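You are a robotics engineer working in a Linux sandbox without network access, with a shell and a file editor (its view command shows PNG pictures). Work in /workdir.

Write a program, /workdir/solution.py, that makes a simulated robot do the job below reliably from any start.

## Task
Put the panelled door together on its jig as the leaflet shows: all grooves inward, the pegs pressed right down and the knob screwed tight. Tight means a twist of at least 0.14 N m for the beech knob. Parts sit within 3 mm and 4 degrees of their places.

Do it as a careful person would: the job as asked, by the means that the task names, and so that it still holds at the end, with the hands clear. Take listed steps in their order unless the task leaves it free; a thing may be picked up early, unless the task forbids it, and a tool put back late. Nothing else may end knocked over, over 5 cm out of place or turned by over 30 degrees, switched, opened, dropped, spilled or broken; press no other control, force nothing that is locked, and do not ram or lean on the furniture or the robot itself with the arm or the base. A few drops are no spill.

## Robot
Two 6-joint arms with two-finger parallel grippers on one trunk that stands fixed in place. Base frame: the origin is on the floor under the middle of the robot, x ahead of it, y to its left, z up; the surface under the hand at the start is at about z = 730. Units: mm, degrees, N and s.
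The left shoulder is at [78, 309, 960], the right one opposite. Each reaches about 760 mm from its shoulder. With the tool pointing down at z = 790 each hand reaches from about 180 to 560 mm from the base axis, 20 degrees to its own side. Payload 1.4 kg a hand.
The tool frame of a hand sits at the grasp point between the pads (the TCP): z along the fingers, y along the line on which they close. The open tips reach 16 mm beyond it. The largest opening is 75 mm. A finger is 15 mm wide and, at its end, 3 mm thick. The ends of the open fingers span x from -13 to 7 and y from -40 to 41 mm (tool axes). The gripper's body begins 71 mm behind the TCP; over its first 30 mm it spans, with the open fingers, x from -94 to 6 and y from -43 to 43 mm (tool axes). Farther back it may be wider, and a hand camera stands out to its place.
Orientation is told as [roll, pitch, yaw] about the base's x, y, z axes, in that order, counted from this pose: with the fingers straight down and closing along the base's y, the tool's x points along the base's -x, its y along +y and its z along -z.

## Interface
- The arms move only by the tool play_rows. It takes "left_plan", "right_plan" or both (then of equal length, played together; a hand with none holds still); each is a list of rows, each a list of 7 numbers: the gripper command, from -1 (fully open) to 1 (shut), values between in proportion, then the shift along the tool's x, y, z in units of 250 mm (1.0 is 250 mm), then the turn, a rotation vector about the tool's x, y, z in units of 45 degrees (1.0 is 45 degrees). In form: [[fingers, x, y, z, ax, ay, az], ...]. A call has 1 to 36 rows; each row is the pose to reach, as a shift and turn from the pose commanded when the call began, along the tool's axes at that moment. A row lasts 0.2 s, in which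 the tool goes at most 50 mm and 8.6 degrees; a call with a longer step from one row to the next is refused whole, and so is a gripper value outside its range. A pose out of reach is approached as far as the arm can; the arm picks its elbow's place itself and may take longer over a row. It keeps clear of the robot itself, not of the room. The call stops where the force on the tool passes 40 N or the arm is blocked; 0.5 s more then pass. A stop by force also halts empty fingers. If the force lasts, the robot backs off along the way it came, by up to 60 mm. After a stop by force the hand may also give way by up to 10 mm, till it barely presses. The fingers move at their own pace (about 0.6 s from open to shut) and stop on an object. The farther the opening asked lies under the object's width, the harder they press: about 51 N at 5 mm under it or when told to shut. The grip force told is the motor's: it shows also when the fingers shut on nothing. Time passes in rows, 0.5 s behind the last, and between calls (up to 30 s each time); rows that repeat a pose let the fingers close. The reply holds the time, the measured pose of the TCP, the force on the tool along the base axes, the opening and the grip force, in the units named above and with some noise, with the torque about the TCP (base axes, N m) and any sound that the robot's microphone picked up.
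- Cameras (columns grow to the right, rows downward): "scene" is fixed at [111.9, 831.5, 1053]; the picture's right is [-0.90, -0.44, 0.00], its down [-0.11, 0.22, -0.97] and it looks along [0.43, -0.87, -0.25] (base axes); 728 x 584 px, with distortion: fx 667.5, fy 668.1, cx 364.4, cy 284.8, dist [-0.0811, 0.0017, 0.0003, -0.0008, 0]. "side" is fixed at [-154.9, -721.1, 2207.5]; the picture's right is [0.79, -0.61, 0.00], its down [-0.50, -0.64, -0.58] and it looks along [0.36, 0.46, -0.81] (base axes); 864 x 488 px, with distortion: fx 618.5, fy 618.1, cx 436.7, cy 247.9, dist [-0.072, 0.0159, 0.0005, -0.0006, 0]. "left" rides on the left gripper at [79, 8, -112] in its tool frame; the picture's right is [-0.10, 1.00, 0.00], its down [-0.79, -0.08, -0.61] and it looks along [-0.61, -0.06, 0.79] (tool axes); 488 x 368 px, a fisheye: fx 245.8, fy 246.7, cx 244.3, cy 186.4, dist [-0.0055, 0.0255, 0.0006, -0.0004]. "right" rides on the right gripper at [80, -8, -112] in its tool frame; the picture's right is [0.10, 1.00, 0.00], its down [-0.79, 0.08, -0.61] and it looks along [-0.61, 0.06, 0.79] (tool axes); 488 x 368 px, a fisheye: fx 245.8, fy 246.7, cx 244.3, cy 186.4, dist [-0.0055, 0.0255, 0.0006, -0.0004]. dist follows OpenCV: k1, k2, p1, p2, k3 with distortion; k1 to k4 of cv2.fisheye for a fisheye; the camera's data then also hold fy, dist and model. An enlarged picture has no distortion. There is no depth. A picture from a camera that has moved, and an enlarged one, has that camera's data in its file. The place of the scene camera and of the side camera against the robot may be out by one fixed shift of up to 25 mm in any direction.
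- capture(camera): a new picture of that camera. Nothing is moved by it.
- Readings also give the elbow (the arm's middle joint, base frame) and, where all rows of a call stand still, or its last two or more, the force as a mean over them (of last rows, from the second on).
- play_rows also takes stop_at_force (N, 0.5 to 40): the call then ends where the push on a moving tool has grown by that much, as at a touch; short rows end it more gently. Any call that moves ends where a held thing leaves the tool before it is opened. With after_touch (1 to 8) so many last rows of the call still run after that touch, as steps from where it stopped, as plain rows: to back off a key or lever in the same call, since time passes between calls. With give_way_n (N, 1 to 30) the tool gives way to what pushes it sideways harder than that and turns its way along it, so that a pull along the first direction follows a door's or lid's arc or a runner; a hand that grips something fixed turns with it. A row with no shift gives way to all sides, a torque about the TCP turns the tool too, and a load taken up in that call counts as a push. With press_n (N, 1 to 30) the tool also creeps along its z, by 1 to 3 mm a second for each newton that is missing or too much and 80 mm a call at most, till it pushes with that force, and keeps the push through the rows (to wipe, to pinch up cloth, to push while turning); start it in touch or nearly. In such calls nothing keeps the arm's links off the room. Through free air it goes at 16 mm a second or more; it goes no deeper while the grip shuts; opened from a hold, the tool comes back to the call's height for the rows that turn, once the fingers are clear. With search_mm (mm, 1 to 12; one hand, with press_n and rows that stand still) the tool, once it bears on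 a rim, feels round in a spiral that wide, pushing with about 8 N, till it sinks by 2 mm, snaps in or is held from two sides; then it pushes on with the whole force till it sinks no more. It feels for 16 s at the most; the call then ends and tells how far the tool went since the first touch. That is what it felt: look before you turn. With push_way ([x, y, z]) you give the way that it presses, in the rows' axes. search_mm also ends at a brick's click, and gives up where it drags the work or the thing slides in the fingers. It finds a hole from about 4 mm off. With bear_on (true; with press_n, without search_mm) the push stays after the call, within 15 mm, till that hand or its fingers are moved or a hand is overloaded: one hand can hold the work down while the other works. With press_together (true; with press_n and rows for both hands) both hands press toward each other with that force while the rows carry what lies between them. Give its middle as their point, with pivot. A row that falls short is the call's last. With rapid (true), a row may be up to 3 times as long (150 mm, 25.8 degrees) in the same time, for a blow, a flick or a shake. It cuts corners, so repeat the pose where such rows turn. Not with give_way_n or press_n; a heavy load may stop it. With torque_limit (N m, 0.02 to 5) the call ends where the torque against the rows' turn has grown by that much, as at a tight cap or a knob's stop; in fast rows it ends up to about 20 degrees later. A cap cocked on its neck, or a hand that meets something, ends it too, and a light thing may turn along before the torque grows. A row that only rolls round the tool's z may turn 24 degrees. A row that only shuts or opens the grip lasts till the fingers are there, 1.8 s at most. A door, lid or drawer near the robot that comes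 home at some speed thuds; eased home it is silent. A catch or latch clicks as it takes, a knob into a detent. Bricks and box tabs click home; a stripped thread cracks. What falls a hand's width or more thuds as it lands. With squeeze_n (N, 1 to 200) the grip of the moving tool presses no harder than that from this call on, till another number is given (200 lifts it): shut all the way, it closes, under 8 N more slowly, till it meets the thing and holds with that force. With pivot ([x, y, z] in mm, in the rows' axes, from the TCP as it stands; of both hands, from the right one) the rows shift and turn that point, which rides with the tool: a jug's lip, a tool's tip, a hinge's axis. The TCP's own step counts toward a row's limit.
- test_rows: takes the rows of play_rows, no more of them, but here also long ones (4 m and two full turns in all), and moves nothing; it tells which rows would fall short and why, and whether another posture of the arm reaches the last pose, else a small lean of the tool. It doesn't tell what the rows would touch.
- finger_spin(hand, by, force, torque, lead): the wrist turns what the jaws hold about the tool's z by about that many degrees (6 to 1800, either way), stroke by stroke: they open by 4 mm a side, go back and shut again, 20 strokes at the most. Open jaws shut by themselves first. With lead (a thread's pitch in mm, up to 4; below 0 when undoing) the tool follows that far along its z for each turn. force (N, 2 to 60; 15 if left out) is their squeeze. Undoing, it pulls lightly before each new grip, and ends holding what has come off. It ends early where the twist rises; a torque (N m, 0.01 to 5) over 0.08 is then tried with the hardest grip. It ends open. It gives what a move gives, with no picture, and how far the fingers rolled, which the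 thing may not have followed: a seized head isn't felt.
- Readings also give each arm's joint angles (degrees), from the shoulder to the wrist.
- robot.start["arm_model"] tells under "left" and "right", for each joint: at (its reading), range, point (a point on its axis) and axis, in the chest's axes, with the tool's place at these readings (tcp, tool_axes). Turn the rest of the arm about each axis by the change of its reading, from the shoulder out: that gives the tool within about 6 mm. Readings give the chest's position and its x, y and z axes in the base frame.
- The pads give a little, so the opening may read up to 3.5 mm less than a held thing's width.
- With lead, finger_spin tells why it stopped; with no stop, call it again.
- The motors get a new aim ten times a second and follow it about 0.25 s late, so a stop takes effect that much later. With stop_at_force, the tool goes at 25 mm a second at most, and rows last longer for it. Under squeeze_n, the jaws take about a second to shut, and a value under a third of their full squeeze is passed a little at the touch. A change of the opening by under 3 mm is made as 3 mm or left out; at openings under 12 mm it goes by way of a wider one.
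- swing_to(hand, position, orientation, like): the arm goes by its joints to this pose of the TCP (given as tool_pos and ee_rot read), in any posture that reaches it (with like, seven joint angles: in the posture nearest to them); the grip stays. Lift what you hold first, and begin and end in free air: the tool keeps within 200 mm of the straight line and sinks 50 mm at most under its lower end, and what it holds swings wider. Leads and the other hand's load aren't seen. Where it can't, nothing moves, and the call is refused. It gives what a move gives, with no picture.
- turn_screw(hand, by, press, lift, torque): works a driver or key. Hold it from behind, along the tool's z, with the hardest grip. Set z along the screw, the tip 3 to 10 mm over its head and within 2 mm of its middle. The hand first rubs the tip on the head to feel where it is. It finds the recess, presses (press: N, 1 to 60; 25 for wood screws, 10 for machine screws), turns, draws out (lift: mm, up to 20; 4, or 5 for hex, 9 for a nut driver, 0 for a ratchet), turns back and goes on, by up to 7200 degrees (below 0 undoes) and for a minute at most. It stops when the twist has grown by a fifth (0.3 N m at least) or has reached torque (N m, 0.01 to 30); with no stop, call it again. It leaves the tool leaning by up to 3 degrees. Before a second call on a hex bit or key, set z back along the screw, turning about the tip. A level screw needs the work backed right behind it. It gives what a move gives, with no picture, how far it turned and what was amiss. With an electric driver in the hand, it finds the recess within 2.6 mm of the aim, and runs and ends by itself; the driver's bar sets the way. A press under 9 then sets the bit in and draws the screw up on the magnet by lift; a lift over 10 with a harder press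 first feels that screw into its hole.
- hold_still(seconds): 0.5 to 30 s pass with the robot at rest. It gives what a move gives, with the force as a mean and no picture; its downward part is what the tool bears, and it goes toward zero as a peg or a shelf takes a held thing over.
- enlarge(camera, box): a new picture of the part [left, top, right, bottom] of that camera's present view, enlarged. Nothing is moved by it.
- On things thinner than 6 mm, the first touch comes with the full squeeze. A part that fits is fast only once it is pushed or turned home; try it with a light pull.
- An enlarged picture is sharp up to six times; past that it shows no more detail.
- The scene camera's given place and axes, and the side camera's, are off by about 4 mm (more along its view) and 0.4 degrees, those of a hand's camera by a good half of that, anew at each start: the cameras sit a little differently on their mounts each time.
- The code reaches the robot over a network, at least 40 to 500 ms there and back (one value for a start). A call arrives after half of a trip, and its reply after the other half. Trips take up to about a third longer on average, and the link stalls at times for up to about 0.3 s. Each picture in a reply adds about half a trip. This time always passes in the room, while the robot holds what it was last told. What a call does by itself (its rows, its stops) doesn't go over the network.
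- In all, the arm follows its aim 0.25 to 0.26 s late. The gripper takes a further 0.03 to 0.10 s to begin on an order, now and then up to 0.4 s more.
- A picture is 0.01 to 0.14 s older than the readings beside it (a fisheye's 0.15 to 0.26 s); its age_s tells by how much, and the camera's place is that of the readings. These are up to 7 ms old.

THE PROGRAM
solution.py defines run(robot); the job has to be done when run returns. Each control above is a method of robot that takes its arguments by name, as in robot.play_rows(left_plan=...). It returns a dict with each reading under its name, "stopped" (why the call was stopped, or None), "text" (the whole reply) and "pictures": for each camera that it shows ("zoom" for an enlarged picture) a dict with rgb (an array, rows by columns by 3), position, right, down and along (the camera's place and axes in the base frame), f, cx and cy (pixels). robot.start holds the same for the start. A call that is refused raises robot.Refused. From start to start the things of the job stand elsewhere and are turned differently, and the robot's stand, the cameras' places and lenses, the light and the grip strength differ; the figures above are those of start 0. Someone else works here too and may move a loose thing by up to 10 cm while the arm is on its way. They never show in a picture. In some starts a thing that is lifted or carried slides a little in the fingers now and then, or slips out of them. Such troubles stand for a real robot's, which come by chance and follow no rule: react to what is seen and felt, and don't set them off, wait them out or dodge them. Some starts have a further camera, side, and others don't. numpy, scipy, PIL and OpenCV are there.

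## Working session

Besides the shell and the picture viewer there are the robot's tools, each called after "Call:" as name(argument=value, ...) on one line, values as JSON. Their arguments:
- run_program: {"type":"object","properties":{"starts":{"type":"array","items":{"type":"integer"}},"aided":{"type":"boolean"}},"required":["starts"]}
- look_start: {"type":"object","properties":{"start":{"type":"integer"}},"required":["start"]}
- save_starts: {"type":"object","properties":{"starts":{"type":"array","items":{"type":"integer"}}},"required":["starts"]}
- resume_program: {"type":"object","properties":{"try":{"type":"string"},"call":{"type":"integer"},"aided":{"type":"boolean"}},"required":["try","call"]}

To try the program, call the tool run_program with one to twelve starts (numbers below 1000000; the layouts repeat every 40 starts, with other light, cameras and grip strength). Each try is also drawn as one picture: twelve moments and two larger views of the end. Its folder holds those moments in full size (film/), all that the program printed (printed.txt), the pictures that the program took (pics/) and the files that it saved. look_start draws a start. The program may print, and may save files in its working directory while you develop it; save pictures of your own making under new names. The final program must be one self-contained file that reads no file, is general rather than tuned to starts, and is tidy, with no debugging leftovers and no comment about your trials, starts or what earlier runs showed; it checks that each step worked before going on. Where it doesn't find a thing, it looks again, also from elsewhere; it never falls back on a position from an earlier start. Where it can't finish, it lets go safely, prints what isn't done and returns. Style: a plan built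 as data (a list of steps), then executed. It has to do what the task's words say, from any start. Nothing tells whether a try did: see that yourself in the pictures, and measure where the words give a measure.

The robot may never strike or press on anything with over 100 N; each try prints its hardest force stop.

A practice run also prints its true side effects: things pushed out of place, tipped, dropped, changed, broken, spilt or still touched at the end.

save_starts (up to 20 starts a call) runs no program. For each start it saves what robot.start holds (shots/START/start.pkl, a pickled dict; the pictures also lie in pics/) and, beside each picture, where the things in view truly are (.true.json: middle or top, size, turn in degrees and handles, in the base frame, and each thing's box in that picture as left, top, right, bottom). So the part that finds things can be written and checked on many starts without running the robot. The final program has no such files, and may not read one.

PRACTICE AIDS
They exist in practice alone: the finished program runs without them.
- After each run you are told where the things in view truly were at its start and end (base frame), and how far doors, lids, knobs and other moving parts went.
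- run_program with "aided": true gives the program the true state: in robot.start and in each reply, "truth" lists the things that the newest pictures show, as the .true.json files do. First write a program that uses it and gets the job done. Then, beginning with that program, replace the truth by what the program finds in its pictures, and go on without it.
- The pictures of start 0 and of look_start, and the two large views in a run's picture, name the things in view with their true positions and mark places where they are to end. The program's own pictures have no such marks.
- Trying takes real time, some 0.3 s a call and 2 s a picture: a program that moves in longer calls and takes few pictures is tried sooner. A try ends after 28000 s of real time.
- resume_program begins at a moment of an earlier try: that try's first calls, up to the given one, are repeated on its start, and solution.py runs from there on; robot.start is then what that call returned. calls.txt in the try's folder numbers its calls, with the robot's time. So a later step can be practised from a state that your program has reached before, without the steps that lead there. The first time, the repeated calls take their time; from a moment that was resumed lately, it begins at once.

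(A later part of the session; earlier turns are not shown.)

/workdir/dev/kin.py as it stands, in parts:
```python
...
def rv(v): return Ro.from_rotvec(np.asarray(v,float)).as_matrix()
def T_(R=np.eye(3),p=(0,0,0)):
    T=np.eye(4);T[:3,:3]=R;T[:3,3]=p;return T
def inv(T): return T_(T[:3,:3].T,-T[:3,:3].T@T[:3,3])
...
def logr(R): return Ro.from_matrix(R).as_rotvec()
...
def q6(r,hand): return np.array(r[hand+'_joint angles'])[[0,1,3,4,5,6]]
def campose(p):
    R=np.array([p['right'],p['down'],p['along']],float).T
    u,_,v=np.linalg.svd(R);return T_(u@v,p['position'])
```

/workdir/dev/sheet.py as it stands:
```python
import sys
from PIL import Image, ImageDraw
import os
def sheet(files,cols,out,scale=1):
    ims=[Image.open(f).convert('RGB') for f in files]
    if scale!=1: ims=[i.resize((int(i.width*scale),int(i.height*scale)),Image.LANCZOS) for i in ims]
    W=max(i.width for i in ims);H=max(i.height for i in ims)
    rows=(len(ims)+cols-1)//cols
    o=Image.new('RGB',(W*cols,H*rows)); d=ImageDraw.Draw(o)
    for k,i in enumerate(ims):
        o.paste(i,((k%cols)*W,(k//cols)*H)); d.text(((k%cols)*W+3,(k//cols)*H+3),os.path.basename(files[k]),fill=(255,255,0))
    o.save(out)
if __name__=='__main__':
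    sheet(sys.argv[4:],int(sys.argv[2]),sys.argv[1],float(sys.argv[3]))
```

```bash
cd /workdir; cat > dev/vis0.py <<'E'
import numpy as np, cv2, math
from kin import *
class Cam:
    def __init__(s,p):
        s.rgb=p['rgb'];s.h,s.w=s.rgb.shape[:2];s.f=np.array([p['f'],p.get('fy',p['f'])]);s.c=np.array([p['cx'],p['cy']])
        s.model=p.get('model','pin');s.k=np.array(p.get('dist',[0]*5));s.T=campose(p)
        im=s.rgb.astype(np.float32); s.g=0.6*im[...,0]+0.4*im[...,1]
    def proj(s,P):
        if s.model=='fisheye':
            r=np.hypot(P[:,0],P[:,1])+1e-9;t=np.arctan2(r,P[:,2]);t2=t*t;k=s.k
            d=t*(1+t2*(k[0]+t2*(k[1]+t2*(k[2]+t2*k[3]))))
            return P[:,:2]*(d/r)[:,None]*s.f+s.c
        u=P[:,:2]/np.maximum(P[:,2:],1e-3)
        if s.model=='radial':
            k=s.k;r2=np.minimum((u*u).sum(1),1.5);x,y=u.T;m=1+k[0]*r2+k[1]*r2*r2
            u=np.stack([x*m+2*k[2]*x*y+k[3]*(r2+2*x*x),y*m+k[2]*(r2+2*y*y)+2*k[3]*x*y],1)
        return u*s.f+s.c
    def rays(s,uv):
        u=(uv-s.c)/s.f
        if s.model=='fisheye':
            d=np.hypot(*u.T)+1e-9;t=d.copy();k=s.k
            for _ in range(6):
                t2=t*t;t=d/(1+t2*(k[0]+t2*(k[1]+t2*(k[2]+t2*k[3]))))
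            return np.c_[u*(np.sin(t)/d)[:,None],np.cos(t)]
        if s.model=='radial':
            u=cv2.undistortPoints(u.reshape(-1,1,2),np.eye(3),s.k).reshape(-1,2)
        v=np.c_[u,np.ones(len(u))];return v/np.linalg.norm(v,axis=1,keepdims=True)
def xf(T,P): return P@T[:3,:3].T+T[:3,3]
G=dict(RB=61,TW=12,TZ0=6.5,TZ1=13.5,GD=6,GZ0=6,GZ1=14,ML=64,MS=38,MTW=9,PZ0=7,PZ1=13,FX=98,FH=14,SY=170,SX=56,HW=13,HY0=-334,HY1=-190,HH=14,MRW=12,BH=0,FY=170,SG=0)
def shapes(g):
    S={}
    def rail(w,both,tw):
        return [[-g['RB'],g['RB'],-w,w,0,g['GZ0']],[-g['RB'],g['RB'],-w,w,g['GZ1'],20],[-g['RB'],g['RB'],-w+(g['GD'] if both else 0),w-g['GD'],g['GZ0'],g['GZ1']],[-90,90,-tw,tw,g['TZ0'],g['TZ1']]]
    S['end rail']=rail(20,0,g['TW']);S['middle rail']=rail(18,1,g['MRW'])
    for n,l,b in(('long',69,g['ML']),('short',43,g['MS'])):
        S[n+' muntin']=[[-15,15,-b,b,0,g['GZ0']],[-15,15,-b,b,g['GZ1'],20],[-g['MTW'],g['MTW'],-l,l,g['TZ0'],g['TZ1']]]
        S[n+' panel']=[[-28,28,-l,l,g['PZ0'],g['PZ1']]]
    S['knob stile']=[[-19,19,-160,160,0,20]];S['hinge stile']=[[-19,19,-160,160,0,20]]
    S['board']=[[-173,173,-400,400,-20,0]]
    S['jig']=[[88+g['SG'],g['FX'],-g['FY'],g['FY'],0,g['FH']],[g['SX'],88,160,g['SY'],0,g['FH']],[g['SX'],88,-g['SY'],-160,0,g['FH']],[-128-g['HW'],-128+g['HW'],g['HY0'],g['HY1'],0,g['HH']]]
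    S['peg']=[[-5,5,-5,5,2,36]];S['knob']=[[-15,15,-15,15,0,30]]
    return {k:np.array(v,float).reshape(-1,3,2) for k,v in S.items()}
LAY=[('board',0,0),('jig',0,0),('knob stile',147,0),('hinge stile',69,0),('end rail',62,222),('end rail',62,362),('middle rail',62,292),('long muntin',-76,290),('short muntin',-138,270),('long panel',128,-285),('long panel',41,-285),('short panel',-48,-232),('short panel',-48,-349),('knob',-128,-372)]+[('peg',-128,-205-38*i) for i in range(4)]
def boxes(g,lay=LAY):
    S=shapes(g);B=[];N=[]
    for n,x,y in lay:
        for b in S[n]: B.append(b+np.array([x,y,0])[:,None]);N.append(n)
    return np.array(B),np.array(N)
def edge_plan(B,N,step):
    out=[]
    for i,b in enumerate(B):
        if N[i] in('peg','knob'): continue
        for a in range(3):
            o=[k for k in range(3) if k!=a];L=b[a,1]-b[a,0];n=max(1,int(L/step))
            for s0 in(0,1):
                for s1 in(0,1):
                    for t in (np.arange(n)+.5)/n:
                        w=np.zeros(3);w[a]=t;w[o[0]]=s0;w[o[1]]=s1;out.append([i,a,*w])
    return np.array(out)
def edge_pts(B,plan):
    b=B[plan[:,0].astype(int)];return b[:,:,0]+(b[:,:,1]-b[:,:,0])*plan[:,2:]
def cast(B,o,d):
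    iv=1/np.where(np.abs(d)<1e-9,1e-9,d)
    t=(B[None]-o[None,None,:,None])*iv[:,None,:,None]
    lo=t.min(3);hi=t.max(3).min(2);ax=lo.argmax(2);lo=lo.max(2)
    lo=np.where((lo<hi)&(lo>0),lo,np.inf);k=lo.argmin(1);r=np.arange(len(d))
    return np.where(np.isfinite(lo[r,k]),k,-1),ax[r,k],lo[r,k]
def finger_mask(cam,uv,hand):
    # crude: in fisheye pixels
    r=cam.rays(uv);t=np.arccos(r[:,2]);p=r[:,:2]/(np.hypot(r[:,0],r[:,1])[:,None]+1e-9)*t[:,None]*246+[244,186]
    if hand=='right': p[:,0]=488-p[:,0]
    m=np.zeros(len(p),bool)
    for poly in([(178,148),(192,160),(192,368),(70,368),(85,250)],[(296,138),(312,140),(412,250),(420,368),(298,368)],[(0,255),(488,255),(488,400),(0,400)]):
        m|=np.array([cv2.pointPolygonTest(np.array(poly,np.float32),(float(a),float(b)),False)>=0 for a,b in p])
    return m|(t>1.1)
def visible(cam,T,B,N,plan,hand):
    P=edge_pts(B,plan);D=np.eye(3)[plan[:,1].astype(int)];Ti=inv(T)
    Pc=xf(Ti,P);uv=cam.proj(Pc);ok=(Pc[:,2]>20)&(uv>4).all(1)&(uv[:,0]<cam.w-5)&(uv[:,1]<cam.h-5)
    i=np.nonzero(ok)[0]
    if hand: i=i[~finger_mask(cam,uv[i],hand)]
    t=cam.proj(xf(Ti,P[i]+D[i]*.1))-uv[i];t/=np.linalg.norm(t,axis=1,keepdims=True)+1e-12;n=np.c_[-t[:,1],t[:,0]]
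    dist=np.linalg.norm(Pc[i],axis=1);cl=[];near=[]
    for s in(-3,-.05,.05,3):
        k,ax,tt=cast(B,T[:3,3],cam.rays(uv[i]+n*s)@T[:3,:3].T)
        c=np.where(k<0,2,np.where((N[k]=='board'),np.where(ax==2,0,1),np.where(ax==2,2,1)));c=np.where((k>=0)&np.isin(N[k],['peg','knob']),-9,c)
        cl.append(c);near.append(np.abs(tt-dist)<1.5)
    good=(near[1]|near[2])&(cl[0]==cl[1])&(cl[2]==cl[3])&(cl[1]!=cl[2])&(cl[1]>=0)&(cl[2]>=0)
    return i[good],n[good],np.sign(cl[2]-cl[1])[good],(np.minimum(cl[1],cl[2])==0)[good]
def search(cam,uv,n,pol,R):
    s=np.arange(-R-1,R+1.01,.5);t=np.c_[n[:,1],-n[:,0]];pr=0
    for a in(-1.5,0,1.5):
        q=(uv+t*a)[:,None]+s[None,:,None]*n[:,None];q=q.astype(np.float32)
        pr=pr+cv2.remap(cam.g,q[...,0],q[...,1],cv2.INTER_CUBIC,borderMode=cv2.BORDER_REPLICATE)/3
    g=(pr[:,3:]-pr[:,:-3])*pol[:,None];s=(s[3:]+s[:-3])/2
    k=(g[:,1:-1]*np.exp(-.3*(s[1:-1]/R)**2)).argmax(1)+1;r=np.arange(len(g));a,b,c=g[r,k-1],g[r,k],g[r,k+1]
    den=a-2*b+c;off=np.clip(np.where(den<0,.5*(a-c)/np.minimum(den,-1e-6),0),-1,1)
    return s[k]+off*.5,b
def dT(x): return T_(rv(x[3:]/200),x[:3])
def fitcam(cam,T,B,N,plan,hand,Rs=(30,20,12,8,5,3,3)):
    P=edge_pts(B,plan)
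    for R in Rs:
        i,n,pol,sil=visible(cam,T,B,N,plan,hand)
        if R>6: i,n,pol,sil=i[sil],n[sil],pol[sil],sil[sil]
        uv=cam.proj(xf(inv(T),P[i]));d,st=search(cam,uv,n,pol,R);tg=((uv*n).sum(1)+d)
        for it in range(6):
            f=lambda x:(cam.proj(xf(inv(T@dT(x)),P[i]))*n).sum(1)-tg
            r=f(np.zeros(6));J=np.stack([(f(e*1e-3)-r)/1e-3 for e in np.eye(6)],1)
            w=np.clip(st/25,0,1)**2/(1+(r/(R/(3+it)))**2)**2
            x=-np.linalg.solve(J.T@(J*w[:,None])+np.eye(6)*.02*(R/3)**2,J.T@(w*r));T=T@dT(x)
    return T,dict(i=i,n=n,tg=tg,st=st,r=r,sil=sil,uv=cam.proj(xf(inv(T),P[i])))
def overlay(cam,info,k=2):
    im=cv2.resize(cam.rgb,None,fx=k,fy=k,interpolation=cv2.INTER_CUBIC)
    for p,r in zip(info['uv'],info['r']):
        q=np.round((p+.5)*k-.5).astype(int);cv2.circle(im,tuple(map(int,q)),1,(0,255,0) if abs(r)<.7 else (255,0,0),-1)
    return im
E
cat > /tmp/a.py <<'E'
import sys;sys.path.insert(0,'/workdir/dev')
from vis0 import *
import pickle
from PIL import Image
np.set_printoptions(precision=2,suppress=True,linewidth=160)
TB=T_(p=[385,105,750])
res={}
for e in pickle.load(open('/workdir/runs/006_start1/log.pkl','rb')):
    lay=[l for l in LAY if l[0]!='long muntin'] if e['tag'] not in 'abcd' else LAY
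    B,N=boxes(G,lay);plan=edge_plan(B,N,6)
    cam=Cam(e['pics'][0]);T0=inv(TB)@cam.T
    T,info=fitcam(cam,T0,B,N,plan,e['hand'])
    print(e['tag'],len(info['r']),np.mean(np.abs(info['r'])<.7).round(2),T[:3,3]-T0[:3,3],np.degrees(logr(T[:3,:3]@T0[:3,:3].T)),q6(e['read'],e['hand']))
    Image.fromarray(overlay(cam,info)).save(f"/tmp/ov_{e['tag']}.png");res[e['tag']]=T
pickle.dump(res,open('/tmp/res6.pkl','wb'))
E
time python3 /tmp/a.py; python3 dev/sheet.py /tmp/o1.png 2 1 /tmp/ov_{a,d,g,j,p,s}.png
```

```text
a 497 0.42 [-13.75  -1.87  -4.98] [ 0.57 -4.04  2.3 ] [-12.8  38.9  69.9  70.7  90.3 -12.2]
b 517 0.34 [ 5.   -6.83  1.96] [1.8  0.21 2.34] [-16.9  17.6 112.8  49.9  90.4 -16.8]
c 395 0.41 [-12.76  -2.08  -6.11] [ 1.06 -4.08  2.06] [-12.7  42.5  80.   57.1  90.3 -12.8]
d 338 0.65 [-2.1   4.1   4.12] [-0.17 -2.34  2.47] [-19.7  35.3  86.5  58.5  90.2  69.9]
e 395 0.66 [-8.82  2.92  3.45] [-0.37 -2.39  2.76] [ -7.8  31.   93.7  56.2  90.  -97.4]
f 299 0.67 [-8.54  1.1   4.19] [-0.22 -2.63  2.46] [ -11.2    7.5  130.5   42.4   90.1 -101. ]
g 610 0.8 [-5.65 -1.14 -1.24] [-0.79 -2.28  2.6 ] [ 8.7 39.2 78.8 61.6 90.   8.5]
h 516 0.24 [-25.01 -10.21  12.91] [-1.36 -0.25 -0.43] [ 12.9  14.1 137.3  -0.1  96.3  11.3]
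i 400 0.29 [-12.82   8.62 -12.31] [-5.42 -1.87  1.19] [ 30.4  19.7 127.9   5.8 104.3  26.9]
j 189 0.6 [-6.13  0.33 -5.42] [-0.87 -0.83  2.65] [ 14.4  40.4  76.8  62.7  90.2 -75.3]
l 528 0.89 [-5.72  0.41 -1.68] [ 0.01 -2.66  2.58] [-17.4  18.8  89.7  71.3  90.1 -17.5]
m 462 0.29 [-2.9   6.89 -4.82] [-3.51 -0.79 -0.26] [ 44.5  31.8 107.2  18.  110.1  40.1]
o 322 0.81 [-1.59  3.43 -1.45] [-2.68 -1.08  0.14] [14.8 46.8 65.5 67.2 90.3 15. ]
p 417 0.77 [-1.25  0.62 -1.27] [-2.4  -1.12  0.42] [ 19.8  23.  105.5  51.8  90.2  19.5]
q 277 0.76 [-3.31  1.12 -2.7 ] [-2.3  -1.83  0.4 ] [ 28.3  29.9 106.4  43.2  90.2  28.1]
r 300 0.73 [1.73 3.32 5.46] [-2.05 -1.28  0.32] [ 37.9  26.3 108.2  45.6  90.1 -51.6]
s 238 0.68 [-3.67  2.76 -7.51] [-3.07 -0.99  0.5 ] [  5.4   1.9 139.5  39.   90.1  95.1]
t 209 0.44 [ 5.81 13.4   4.9 ] [-5.33  1.75 -0.64] [ 13.4  11.3 128.6  40.2  90.1  13.8]
real	0m18.761s
user	0m18.430s
sys	0m0.257s
```

View /tmp/o1.png

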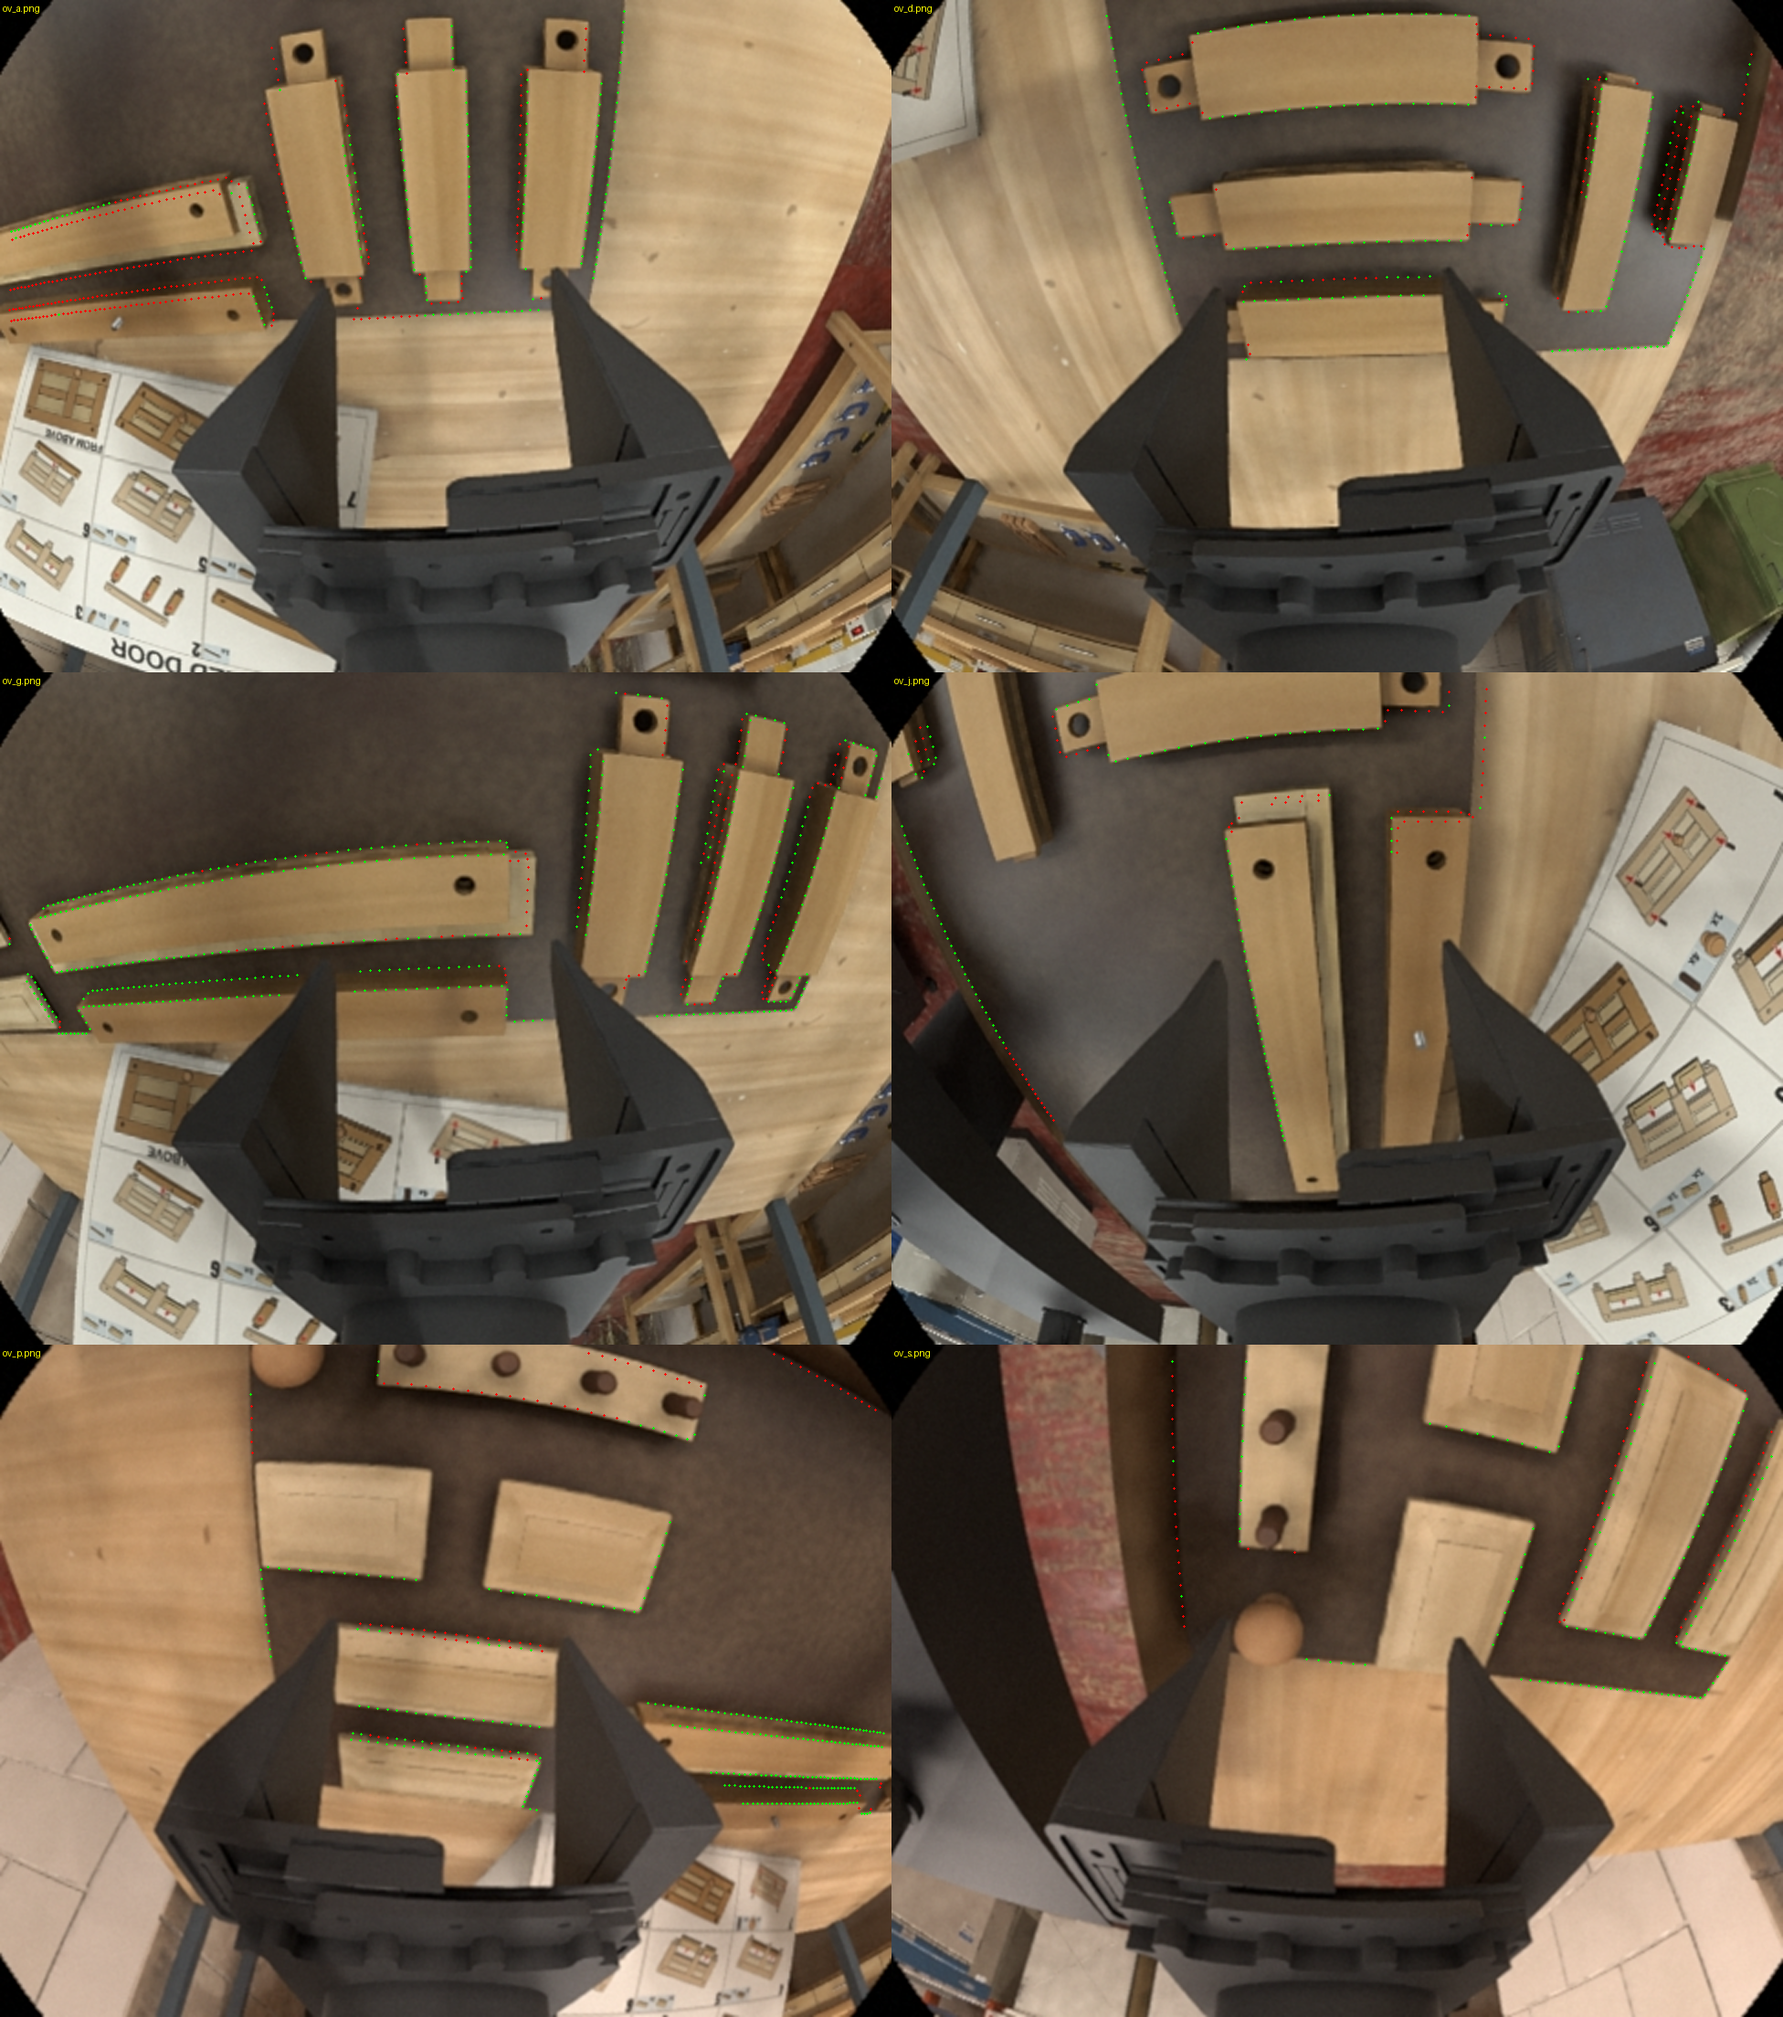

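```bash
cd /workdir; cat > solution.py <<'E'
import sys;sys.path.insert(0,'/workdir/dev')
from PIL import Image
import numpy as np, time, os, pickle
from vis0 import *
def run(robot):
    t=[t for t in robot.start['truth'] if t['name']=='knob stile'][0]
    bx,by=t['centre'][0]-147,t['centre'][1]
    log=[]
    def z(tag,c,p,half=60):
        cam=Cam(robot.start['pictures'][c]);u=cam.proj(xf(inv(cam.T),np.array([[bx+p[0],by+p[1],750+p[2]]],float)))[0]
        q=robot.enlarge(camera=c,box=[int(u[0]-half),int(u[1]-half*.6),int(u[0]+half),int(u[1]+half*.6)])['pictures']['zoom']
        Image.fromarray(q['rgb']).save(f'{tag}.png');log.append(dict(tag=tag,pic=q,cam=c))
    left=robot.start['pictures']['scene']['position'][1]>0
    if left:
        z('r1','scene',[-10,350,10]);z('r2','scene',[130,350,10]);z('m1','scene',[-76,350,10]);z('m2','scene',[-138,300,10]);z('s1','scene',[69,150,10]);z('s2','scene',[147,30,20]);z('s3','scene',[147,150,20]);z('s4','scene',[60,-130,10]);z('r3','scene',[-10,260,10])
    else:
        z('p1','scene',[-48,-380,10]);z('k1','scene',[-128,-350,15]);z('p2','scene',[41,-340,10]);z('s5','scene',[69,-150,10]);z('k2','scene',[-128,-230,15]);z('p3','scene',[128,-340,10])
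    z('d1','side',[147,-120,10],72);z('d2','side',[147,26,10],72);z('d3','side',[147,130,10],72)
    pickle.dump(log,open('log.pkl','wb'))
E
```

```text
(no output)
```

Call:
run_program(starts=[6,27], aided=true)

```text
start 6: the program ran to its end; ended at 4 s after 12 calls; force stops 0; side effects: none; picture: runs/007_start6/film.png
truly, at the start (base frame, mm): knob stile middle [482.0, 5.0, 766.0], turned -90.0 degrees; end rail middle [397.0, 227.0, 760.0], turned -90.0 degrees; end rail middle [397.0, 367.0, 760.0], turned -90.0 degrees; middle rail middle [397.0, 297.0, 760.0], turned -90.0 degrees; long muntin middle [259.0, 295.0, 760.0], turned -90.0 degrees; short muntin middle [197.0, 275.0, 760.0], turned -90.0 degrees; long panel middle [463.0, -280.0, 759.0], turned -90.0 degrees; short panel middle [287.0, -227.0, 759.0], turned -90.0 degrees; long panel middle [376.0, -280.0, 759.0], turned -90.0 degrees; short panel middle [287.0, -344.0, 759.0], turned -90.0 degrees; walnut peg middle [207.0, -200.0, 769.0], turned -90.0 degrees; walnut peg middle [207.0, -238.0, 769.0], turned -90.0 degrees; walnut peg middle [207.0, -276.0, 769.0], turned -90.0 degrees; walnut peg middle [207.0, -314.0, 769.0], turned -90.0 degrees; beech knob middle [207.0, -367.0, 765.0], turned -90.0 degrees; door jig board middle [335.0, 5.0, 747.0], turned -90.0 degrees
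truly, at the end (base frame, mm): knob stile middle [482.0, 5.0, 766.0], turned -90.0 degrees; end rail middle [397.0, 227.0, 760.0], turned -90.0 degrees; end rail middle [397.0, 367.0, 760.0], turned -90.0 degrees; middle rail middle [397.0, 297.0, 760.0], turned -90.0 degrees; long muntin middle [259.0, 295.0, 760.0], turned -90.0 degrees; short muntin middle [197.0, 275.0, 760.0], turned -90.0 degrees; long panel middle [463.0, -280.0, 759.0], turned -90.0 degrees; short panel middle [287.0, -227.0, 759.0], turned -90.0 degrees; long panel middle [376.0, -280.0, 759.0], turned -90.0 degrees; short panel middle [287.0, -344.0, 759.0], turned -90.0 degrees; walnut peg middle [207.0, -200.0, 769.0], turned -90.0 degrees; walnut peg middle [207.0, -238.0, 769.0], turned -90.0 degrees; walnut peg middle [207.0, -276.0, 769.0], turned -90.0 degrees; walnut peg middle [207.0, -314.0, 769.0], turned -90.0 degrees; beech knob middle [207.0, -367.0, 765.0], turned -90.0 degrees; door jig board middle [335.0, 5.0, 747.0], turned -90.0 degrees

start 27: the program ran to its end; ended at 6 s after 9 calls; force stops 0; side effects: none; picture: runs/007_start27/film.png
truly, at the start (base frame, mm): knob stile middle [582.0, 105.0, 766.0], turned -90.0 degrees; end rail middle [497.0, 327.0, 760.0], turned -90.0 degrees; end rail middle [497.0, 467.0, 760.0], turned -90.0 degrees; middle rail middle [497.0, 397.0, 760.0], turned -90.0 degrees; long muntin middle [359.0, 395.0, 760.0], turned -90.0 degrees; short muntin middle [297.0, 375.0, 760.0], turned -90.0 degrees; long panel middle [563.0, -180.0, 759.0], turned -90.0 degrees; short panel middle [387.0, -127.0, 759.0], turned -90.0 degrees; long panel middle [476.0, -180.0, 759.0], turned -90.0 degrees; short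 panel middle [387.0, -244.0, 759.0], turned -90.0 degrees; walnut peg middle [307.0, -100.0, 769.0], turned -90.0 degrees; walnut peg middle [307.0, -138.0, 769.0], turned -90.0 degrees; walnut peg middle [307.0, -176.0, 769.0], turned -90.0 degrees; walnut peg middle [307.0, -214.0, 769.0], turned -90.0 degrees; beech knob middle [307.0, -267.0, 765.0], turned -90.0 degrees; door jig board middle [435.0, 105.0, 747.0], turned -90.0 degrees
truly, at the end (base frame, mm): knob stile middle [582.0, 105.0, 766.0], turned -90.0 degrees; end rail middle [497.0, 327.0, 760.0], turned -90.0 degrees; end rail middle [497.0, 467.0, 760.0], turned -90.0 degrees; middle rail middle [497.0, 397.0, 760.0], turned -90.0 degrees; long muntin middle [359.0, 395.0, 760.0], turned -90.0 degrees; short muntin middle [297.0, 375.0, 760.0], turned -90.0 degrees; long panel middle [563.0, -180.0, 759.0], turned -90.0 degrees; short panel middle [387.0, -127.0, 759.0], turned -90.0 degrees; long panel middle [476.0, -180.0, 759.0], turned -90.0 degrees; short panel middle [387.0, -244.0, 759.0], turned -90.0 degrees; walnut peg middle [307.0, -100.0, 769.0], turned -90.0 degrees; walnut peg middle [307.0, -138.0, 769.0], turned -90.0 degrees; walnut peg middle [307.0, -176.0, 769.0], turned -90.0 degrees; walnut peg middle [307.0, -214.0, 769.0], turned -90.0 degrees; beech knob middle [307.0, -267.0, 765.0], turned -90.0 degrees; door jig board middle [435.0, 105.0, 747.0], turned -90.0 degrees
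```

```bash
cd /workdir/runs; python3 ../dev/sheet.py /tmp/o1.png 3 0.95 007*/{r1,r2,m1,m2,s1,s2,d1,d2,d3}.png;  python3 ../dev/sheet.py /tmp/o2.png 3 0.95 008*/{p1,k1,p2,s5,k2,p3}.png
```

```text
Traceback (most recent call last):
  File "/workdir/runs/../dev/sheet.py", line 14, in <module>
    sheet(sys.argv[4:],int(sys.argv[2]),sys.argv[1],float(sys.argv[3]))
    ~~~~~^^^^^^^^^^^^^^^^^^^^^^^^^^^^^^^^^^^^^^^^^^^^^^^^^^^^^^^^^^^^^^
  File "/workdir/runs/../dev/sheet.py", line 5, in sheet
    ims=[Image.open(f).convert('RGB') for f in files]
         ~~~~~~~~~~^^^
FileNotFoundError: [Errno 2] No such file or directory: '008*/p1.png'
```

View /tmp/o1.png

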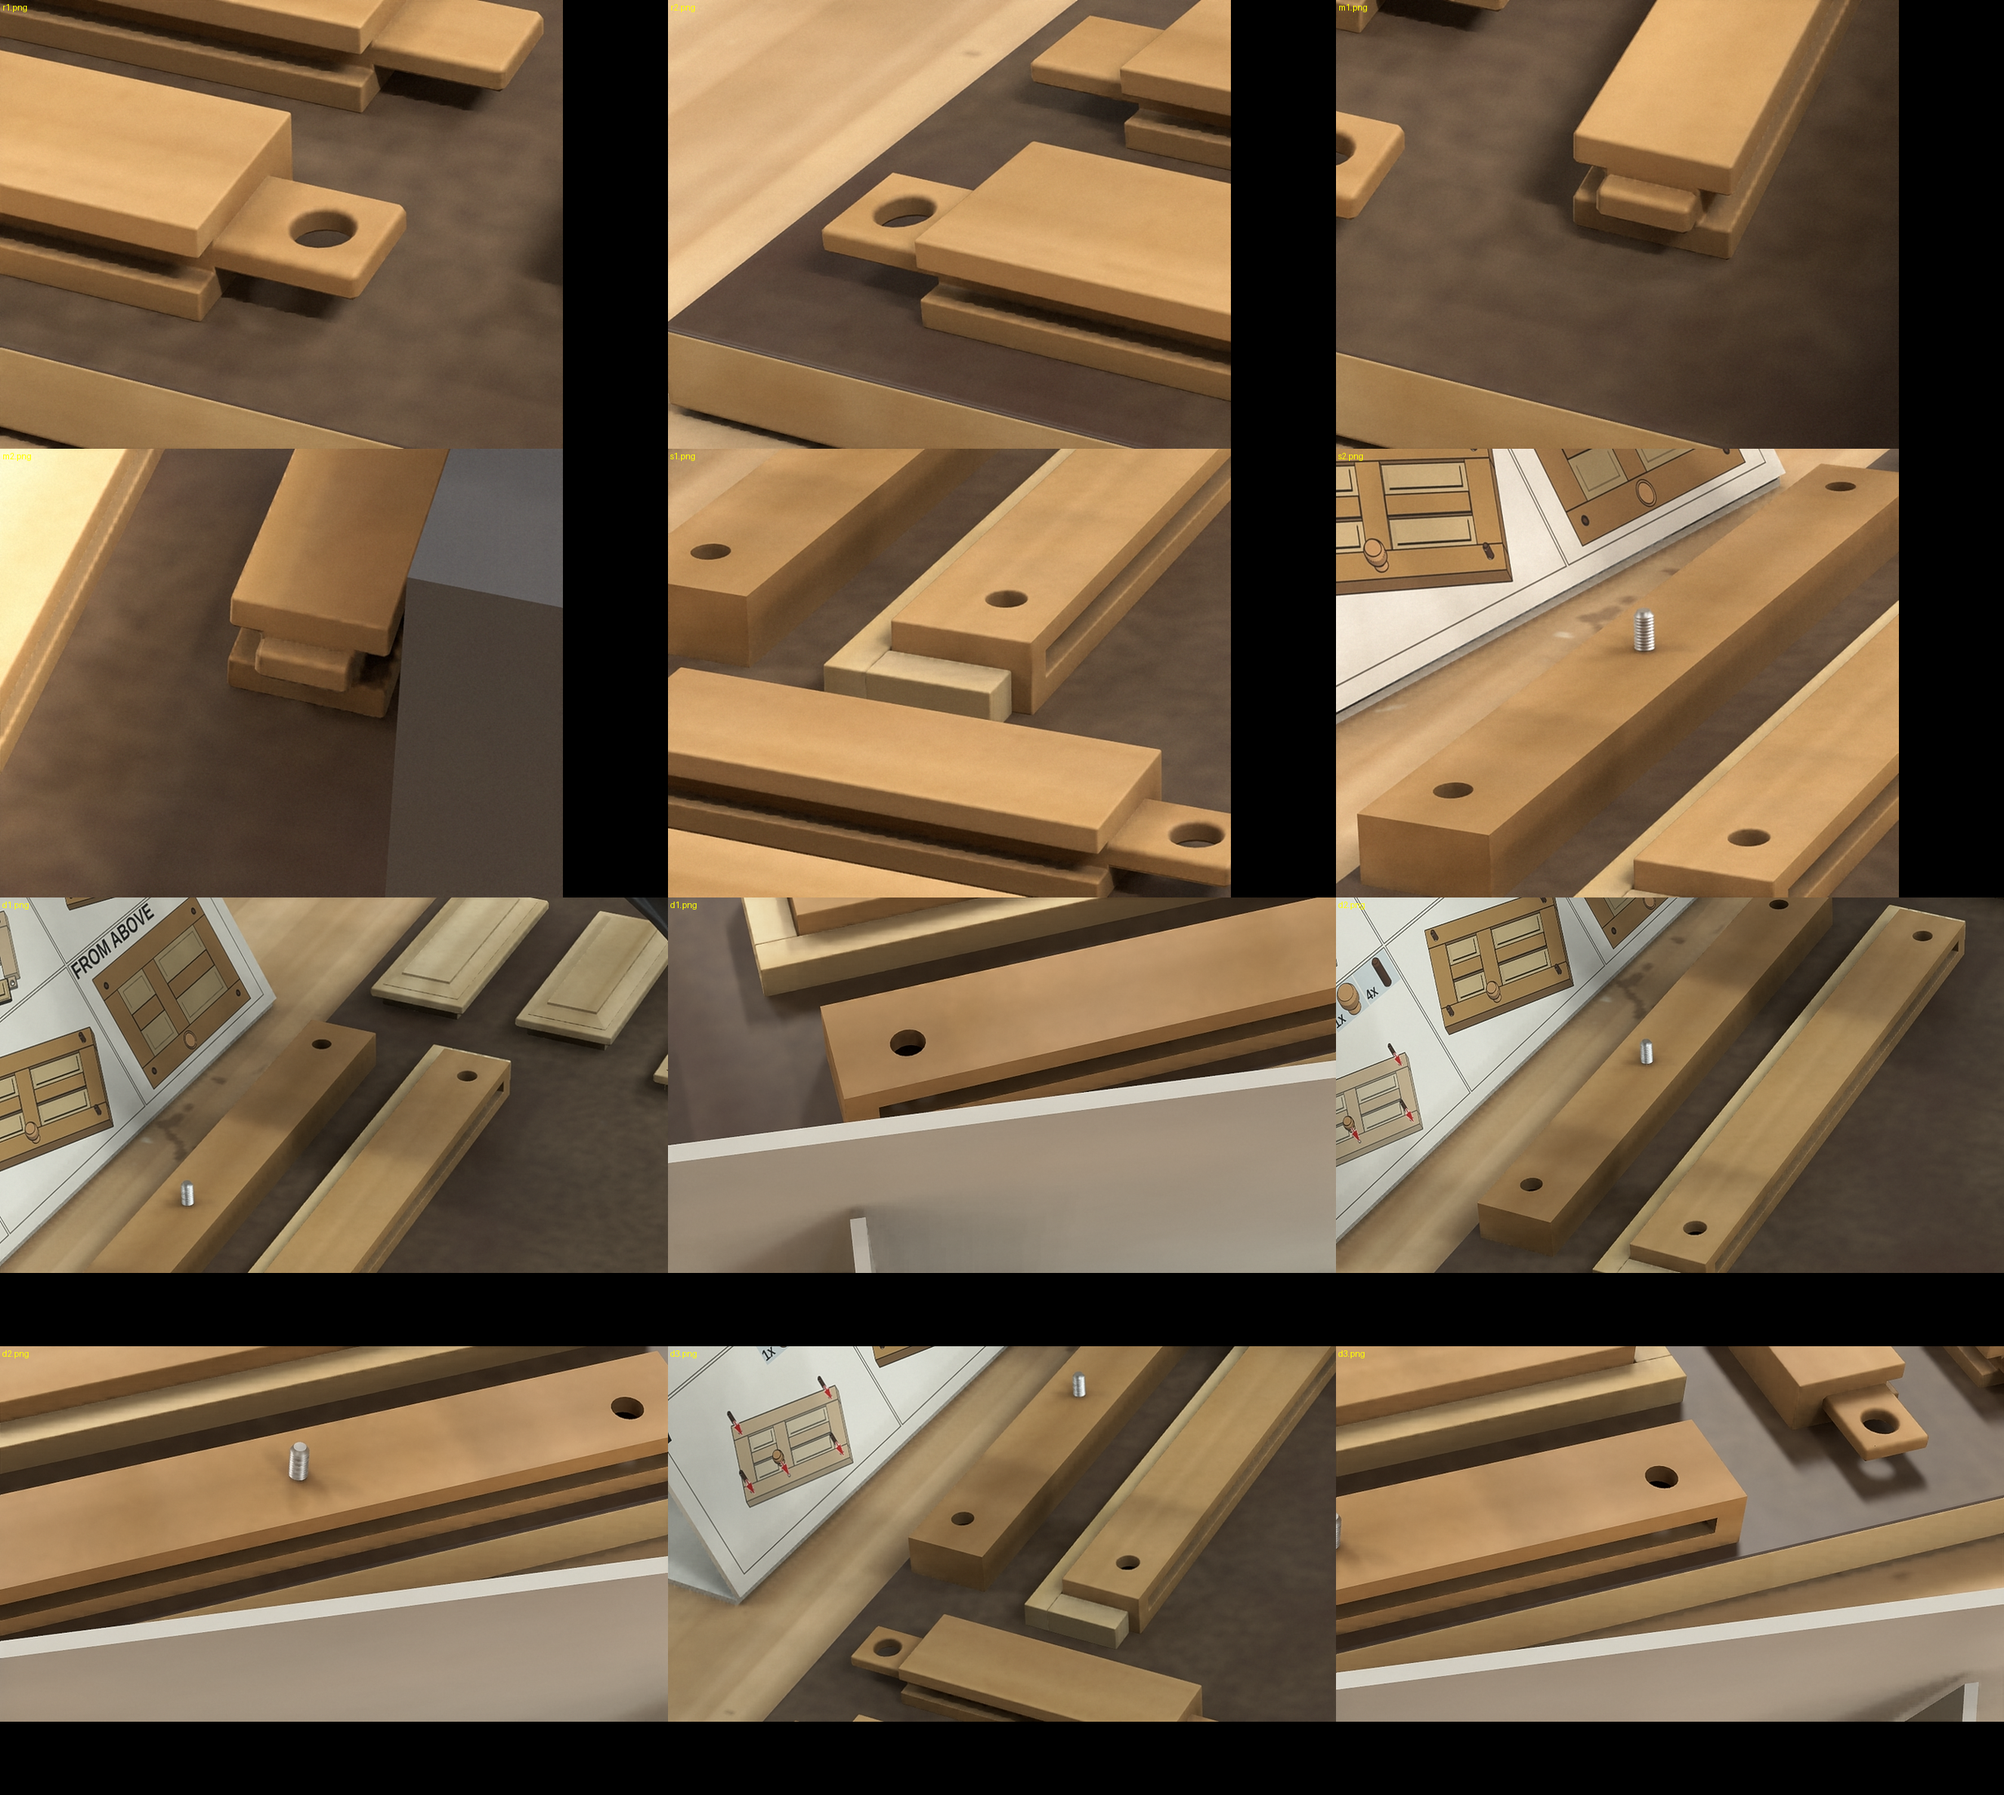

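View /tmp/o2.png

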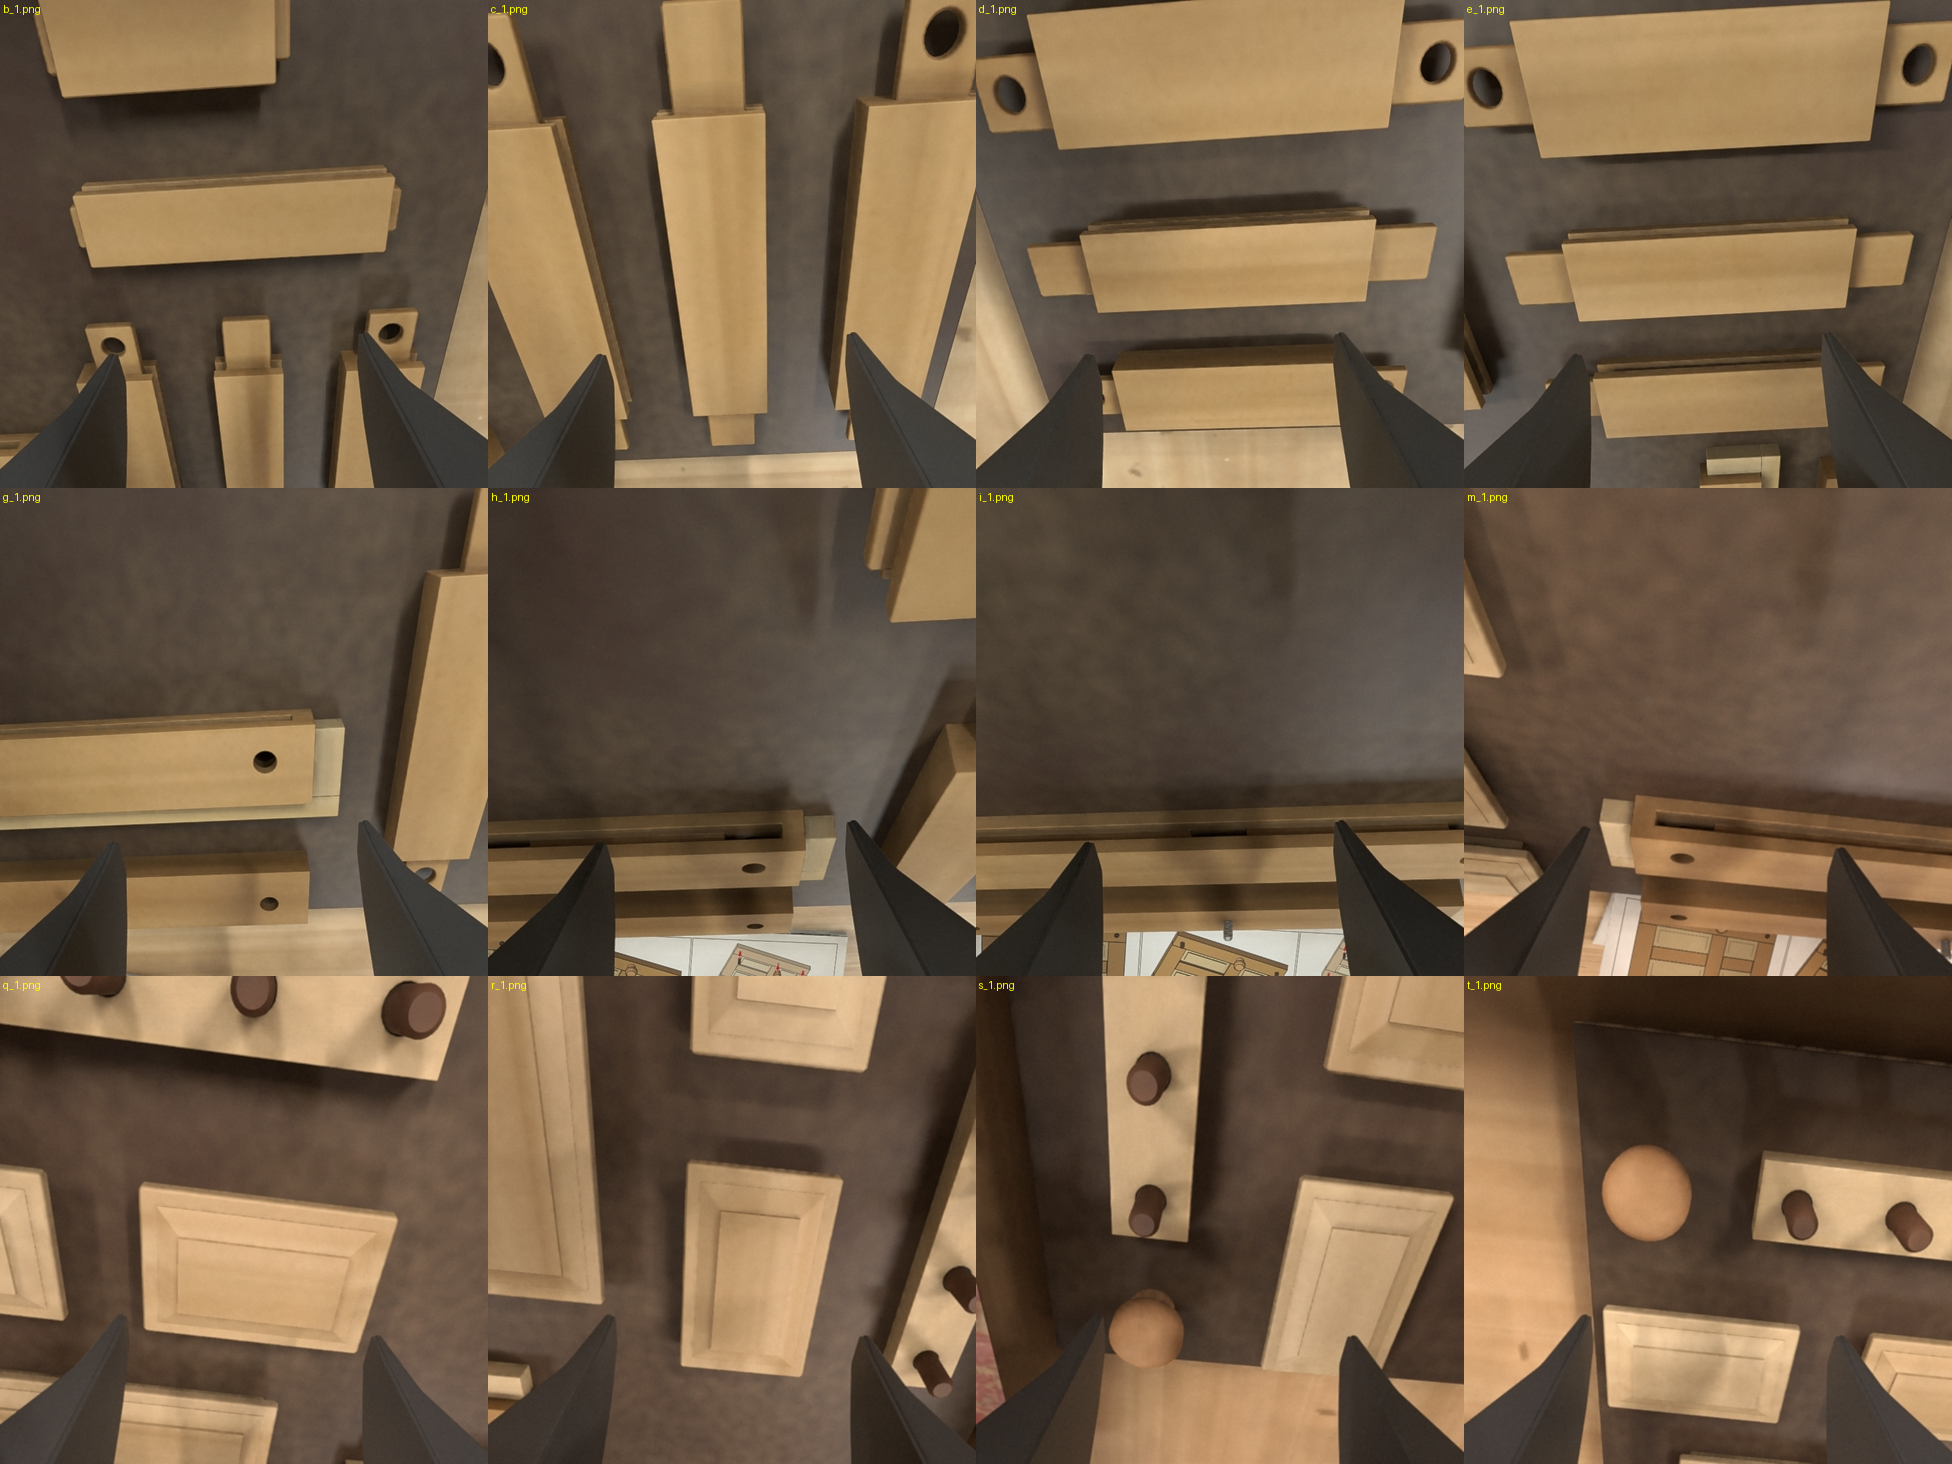

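```bash
cd /workdir/runs; python3 ../dev/sheet.py /tmp/o2.png 2 0.9 007_start27/{p1,k1,s5,k2}.png
```

```text
(no output)
```

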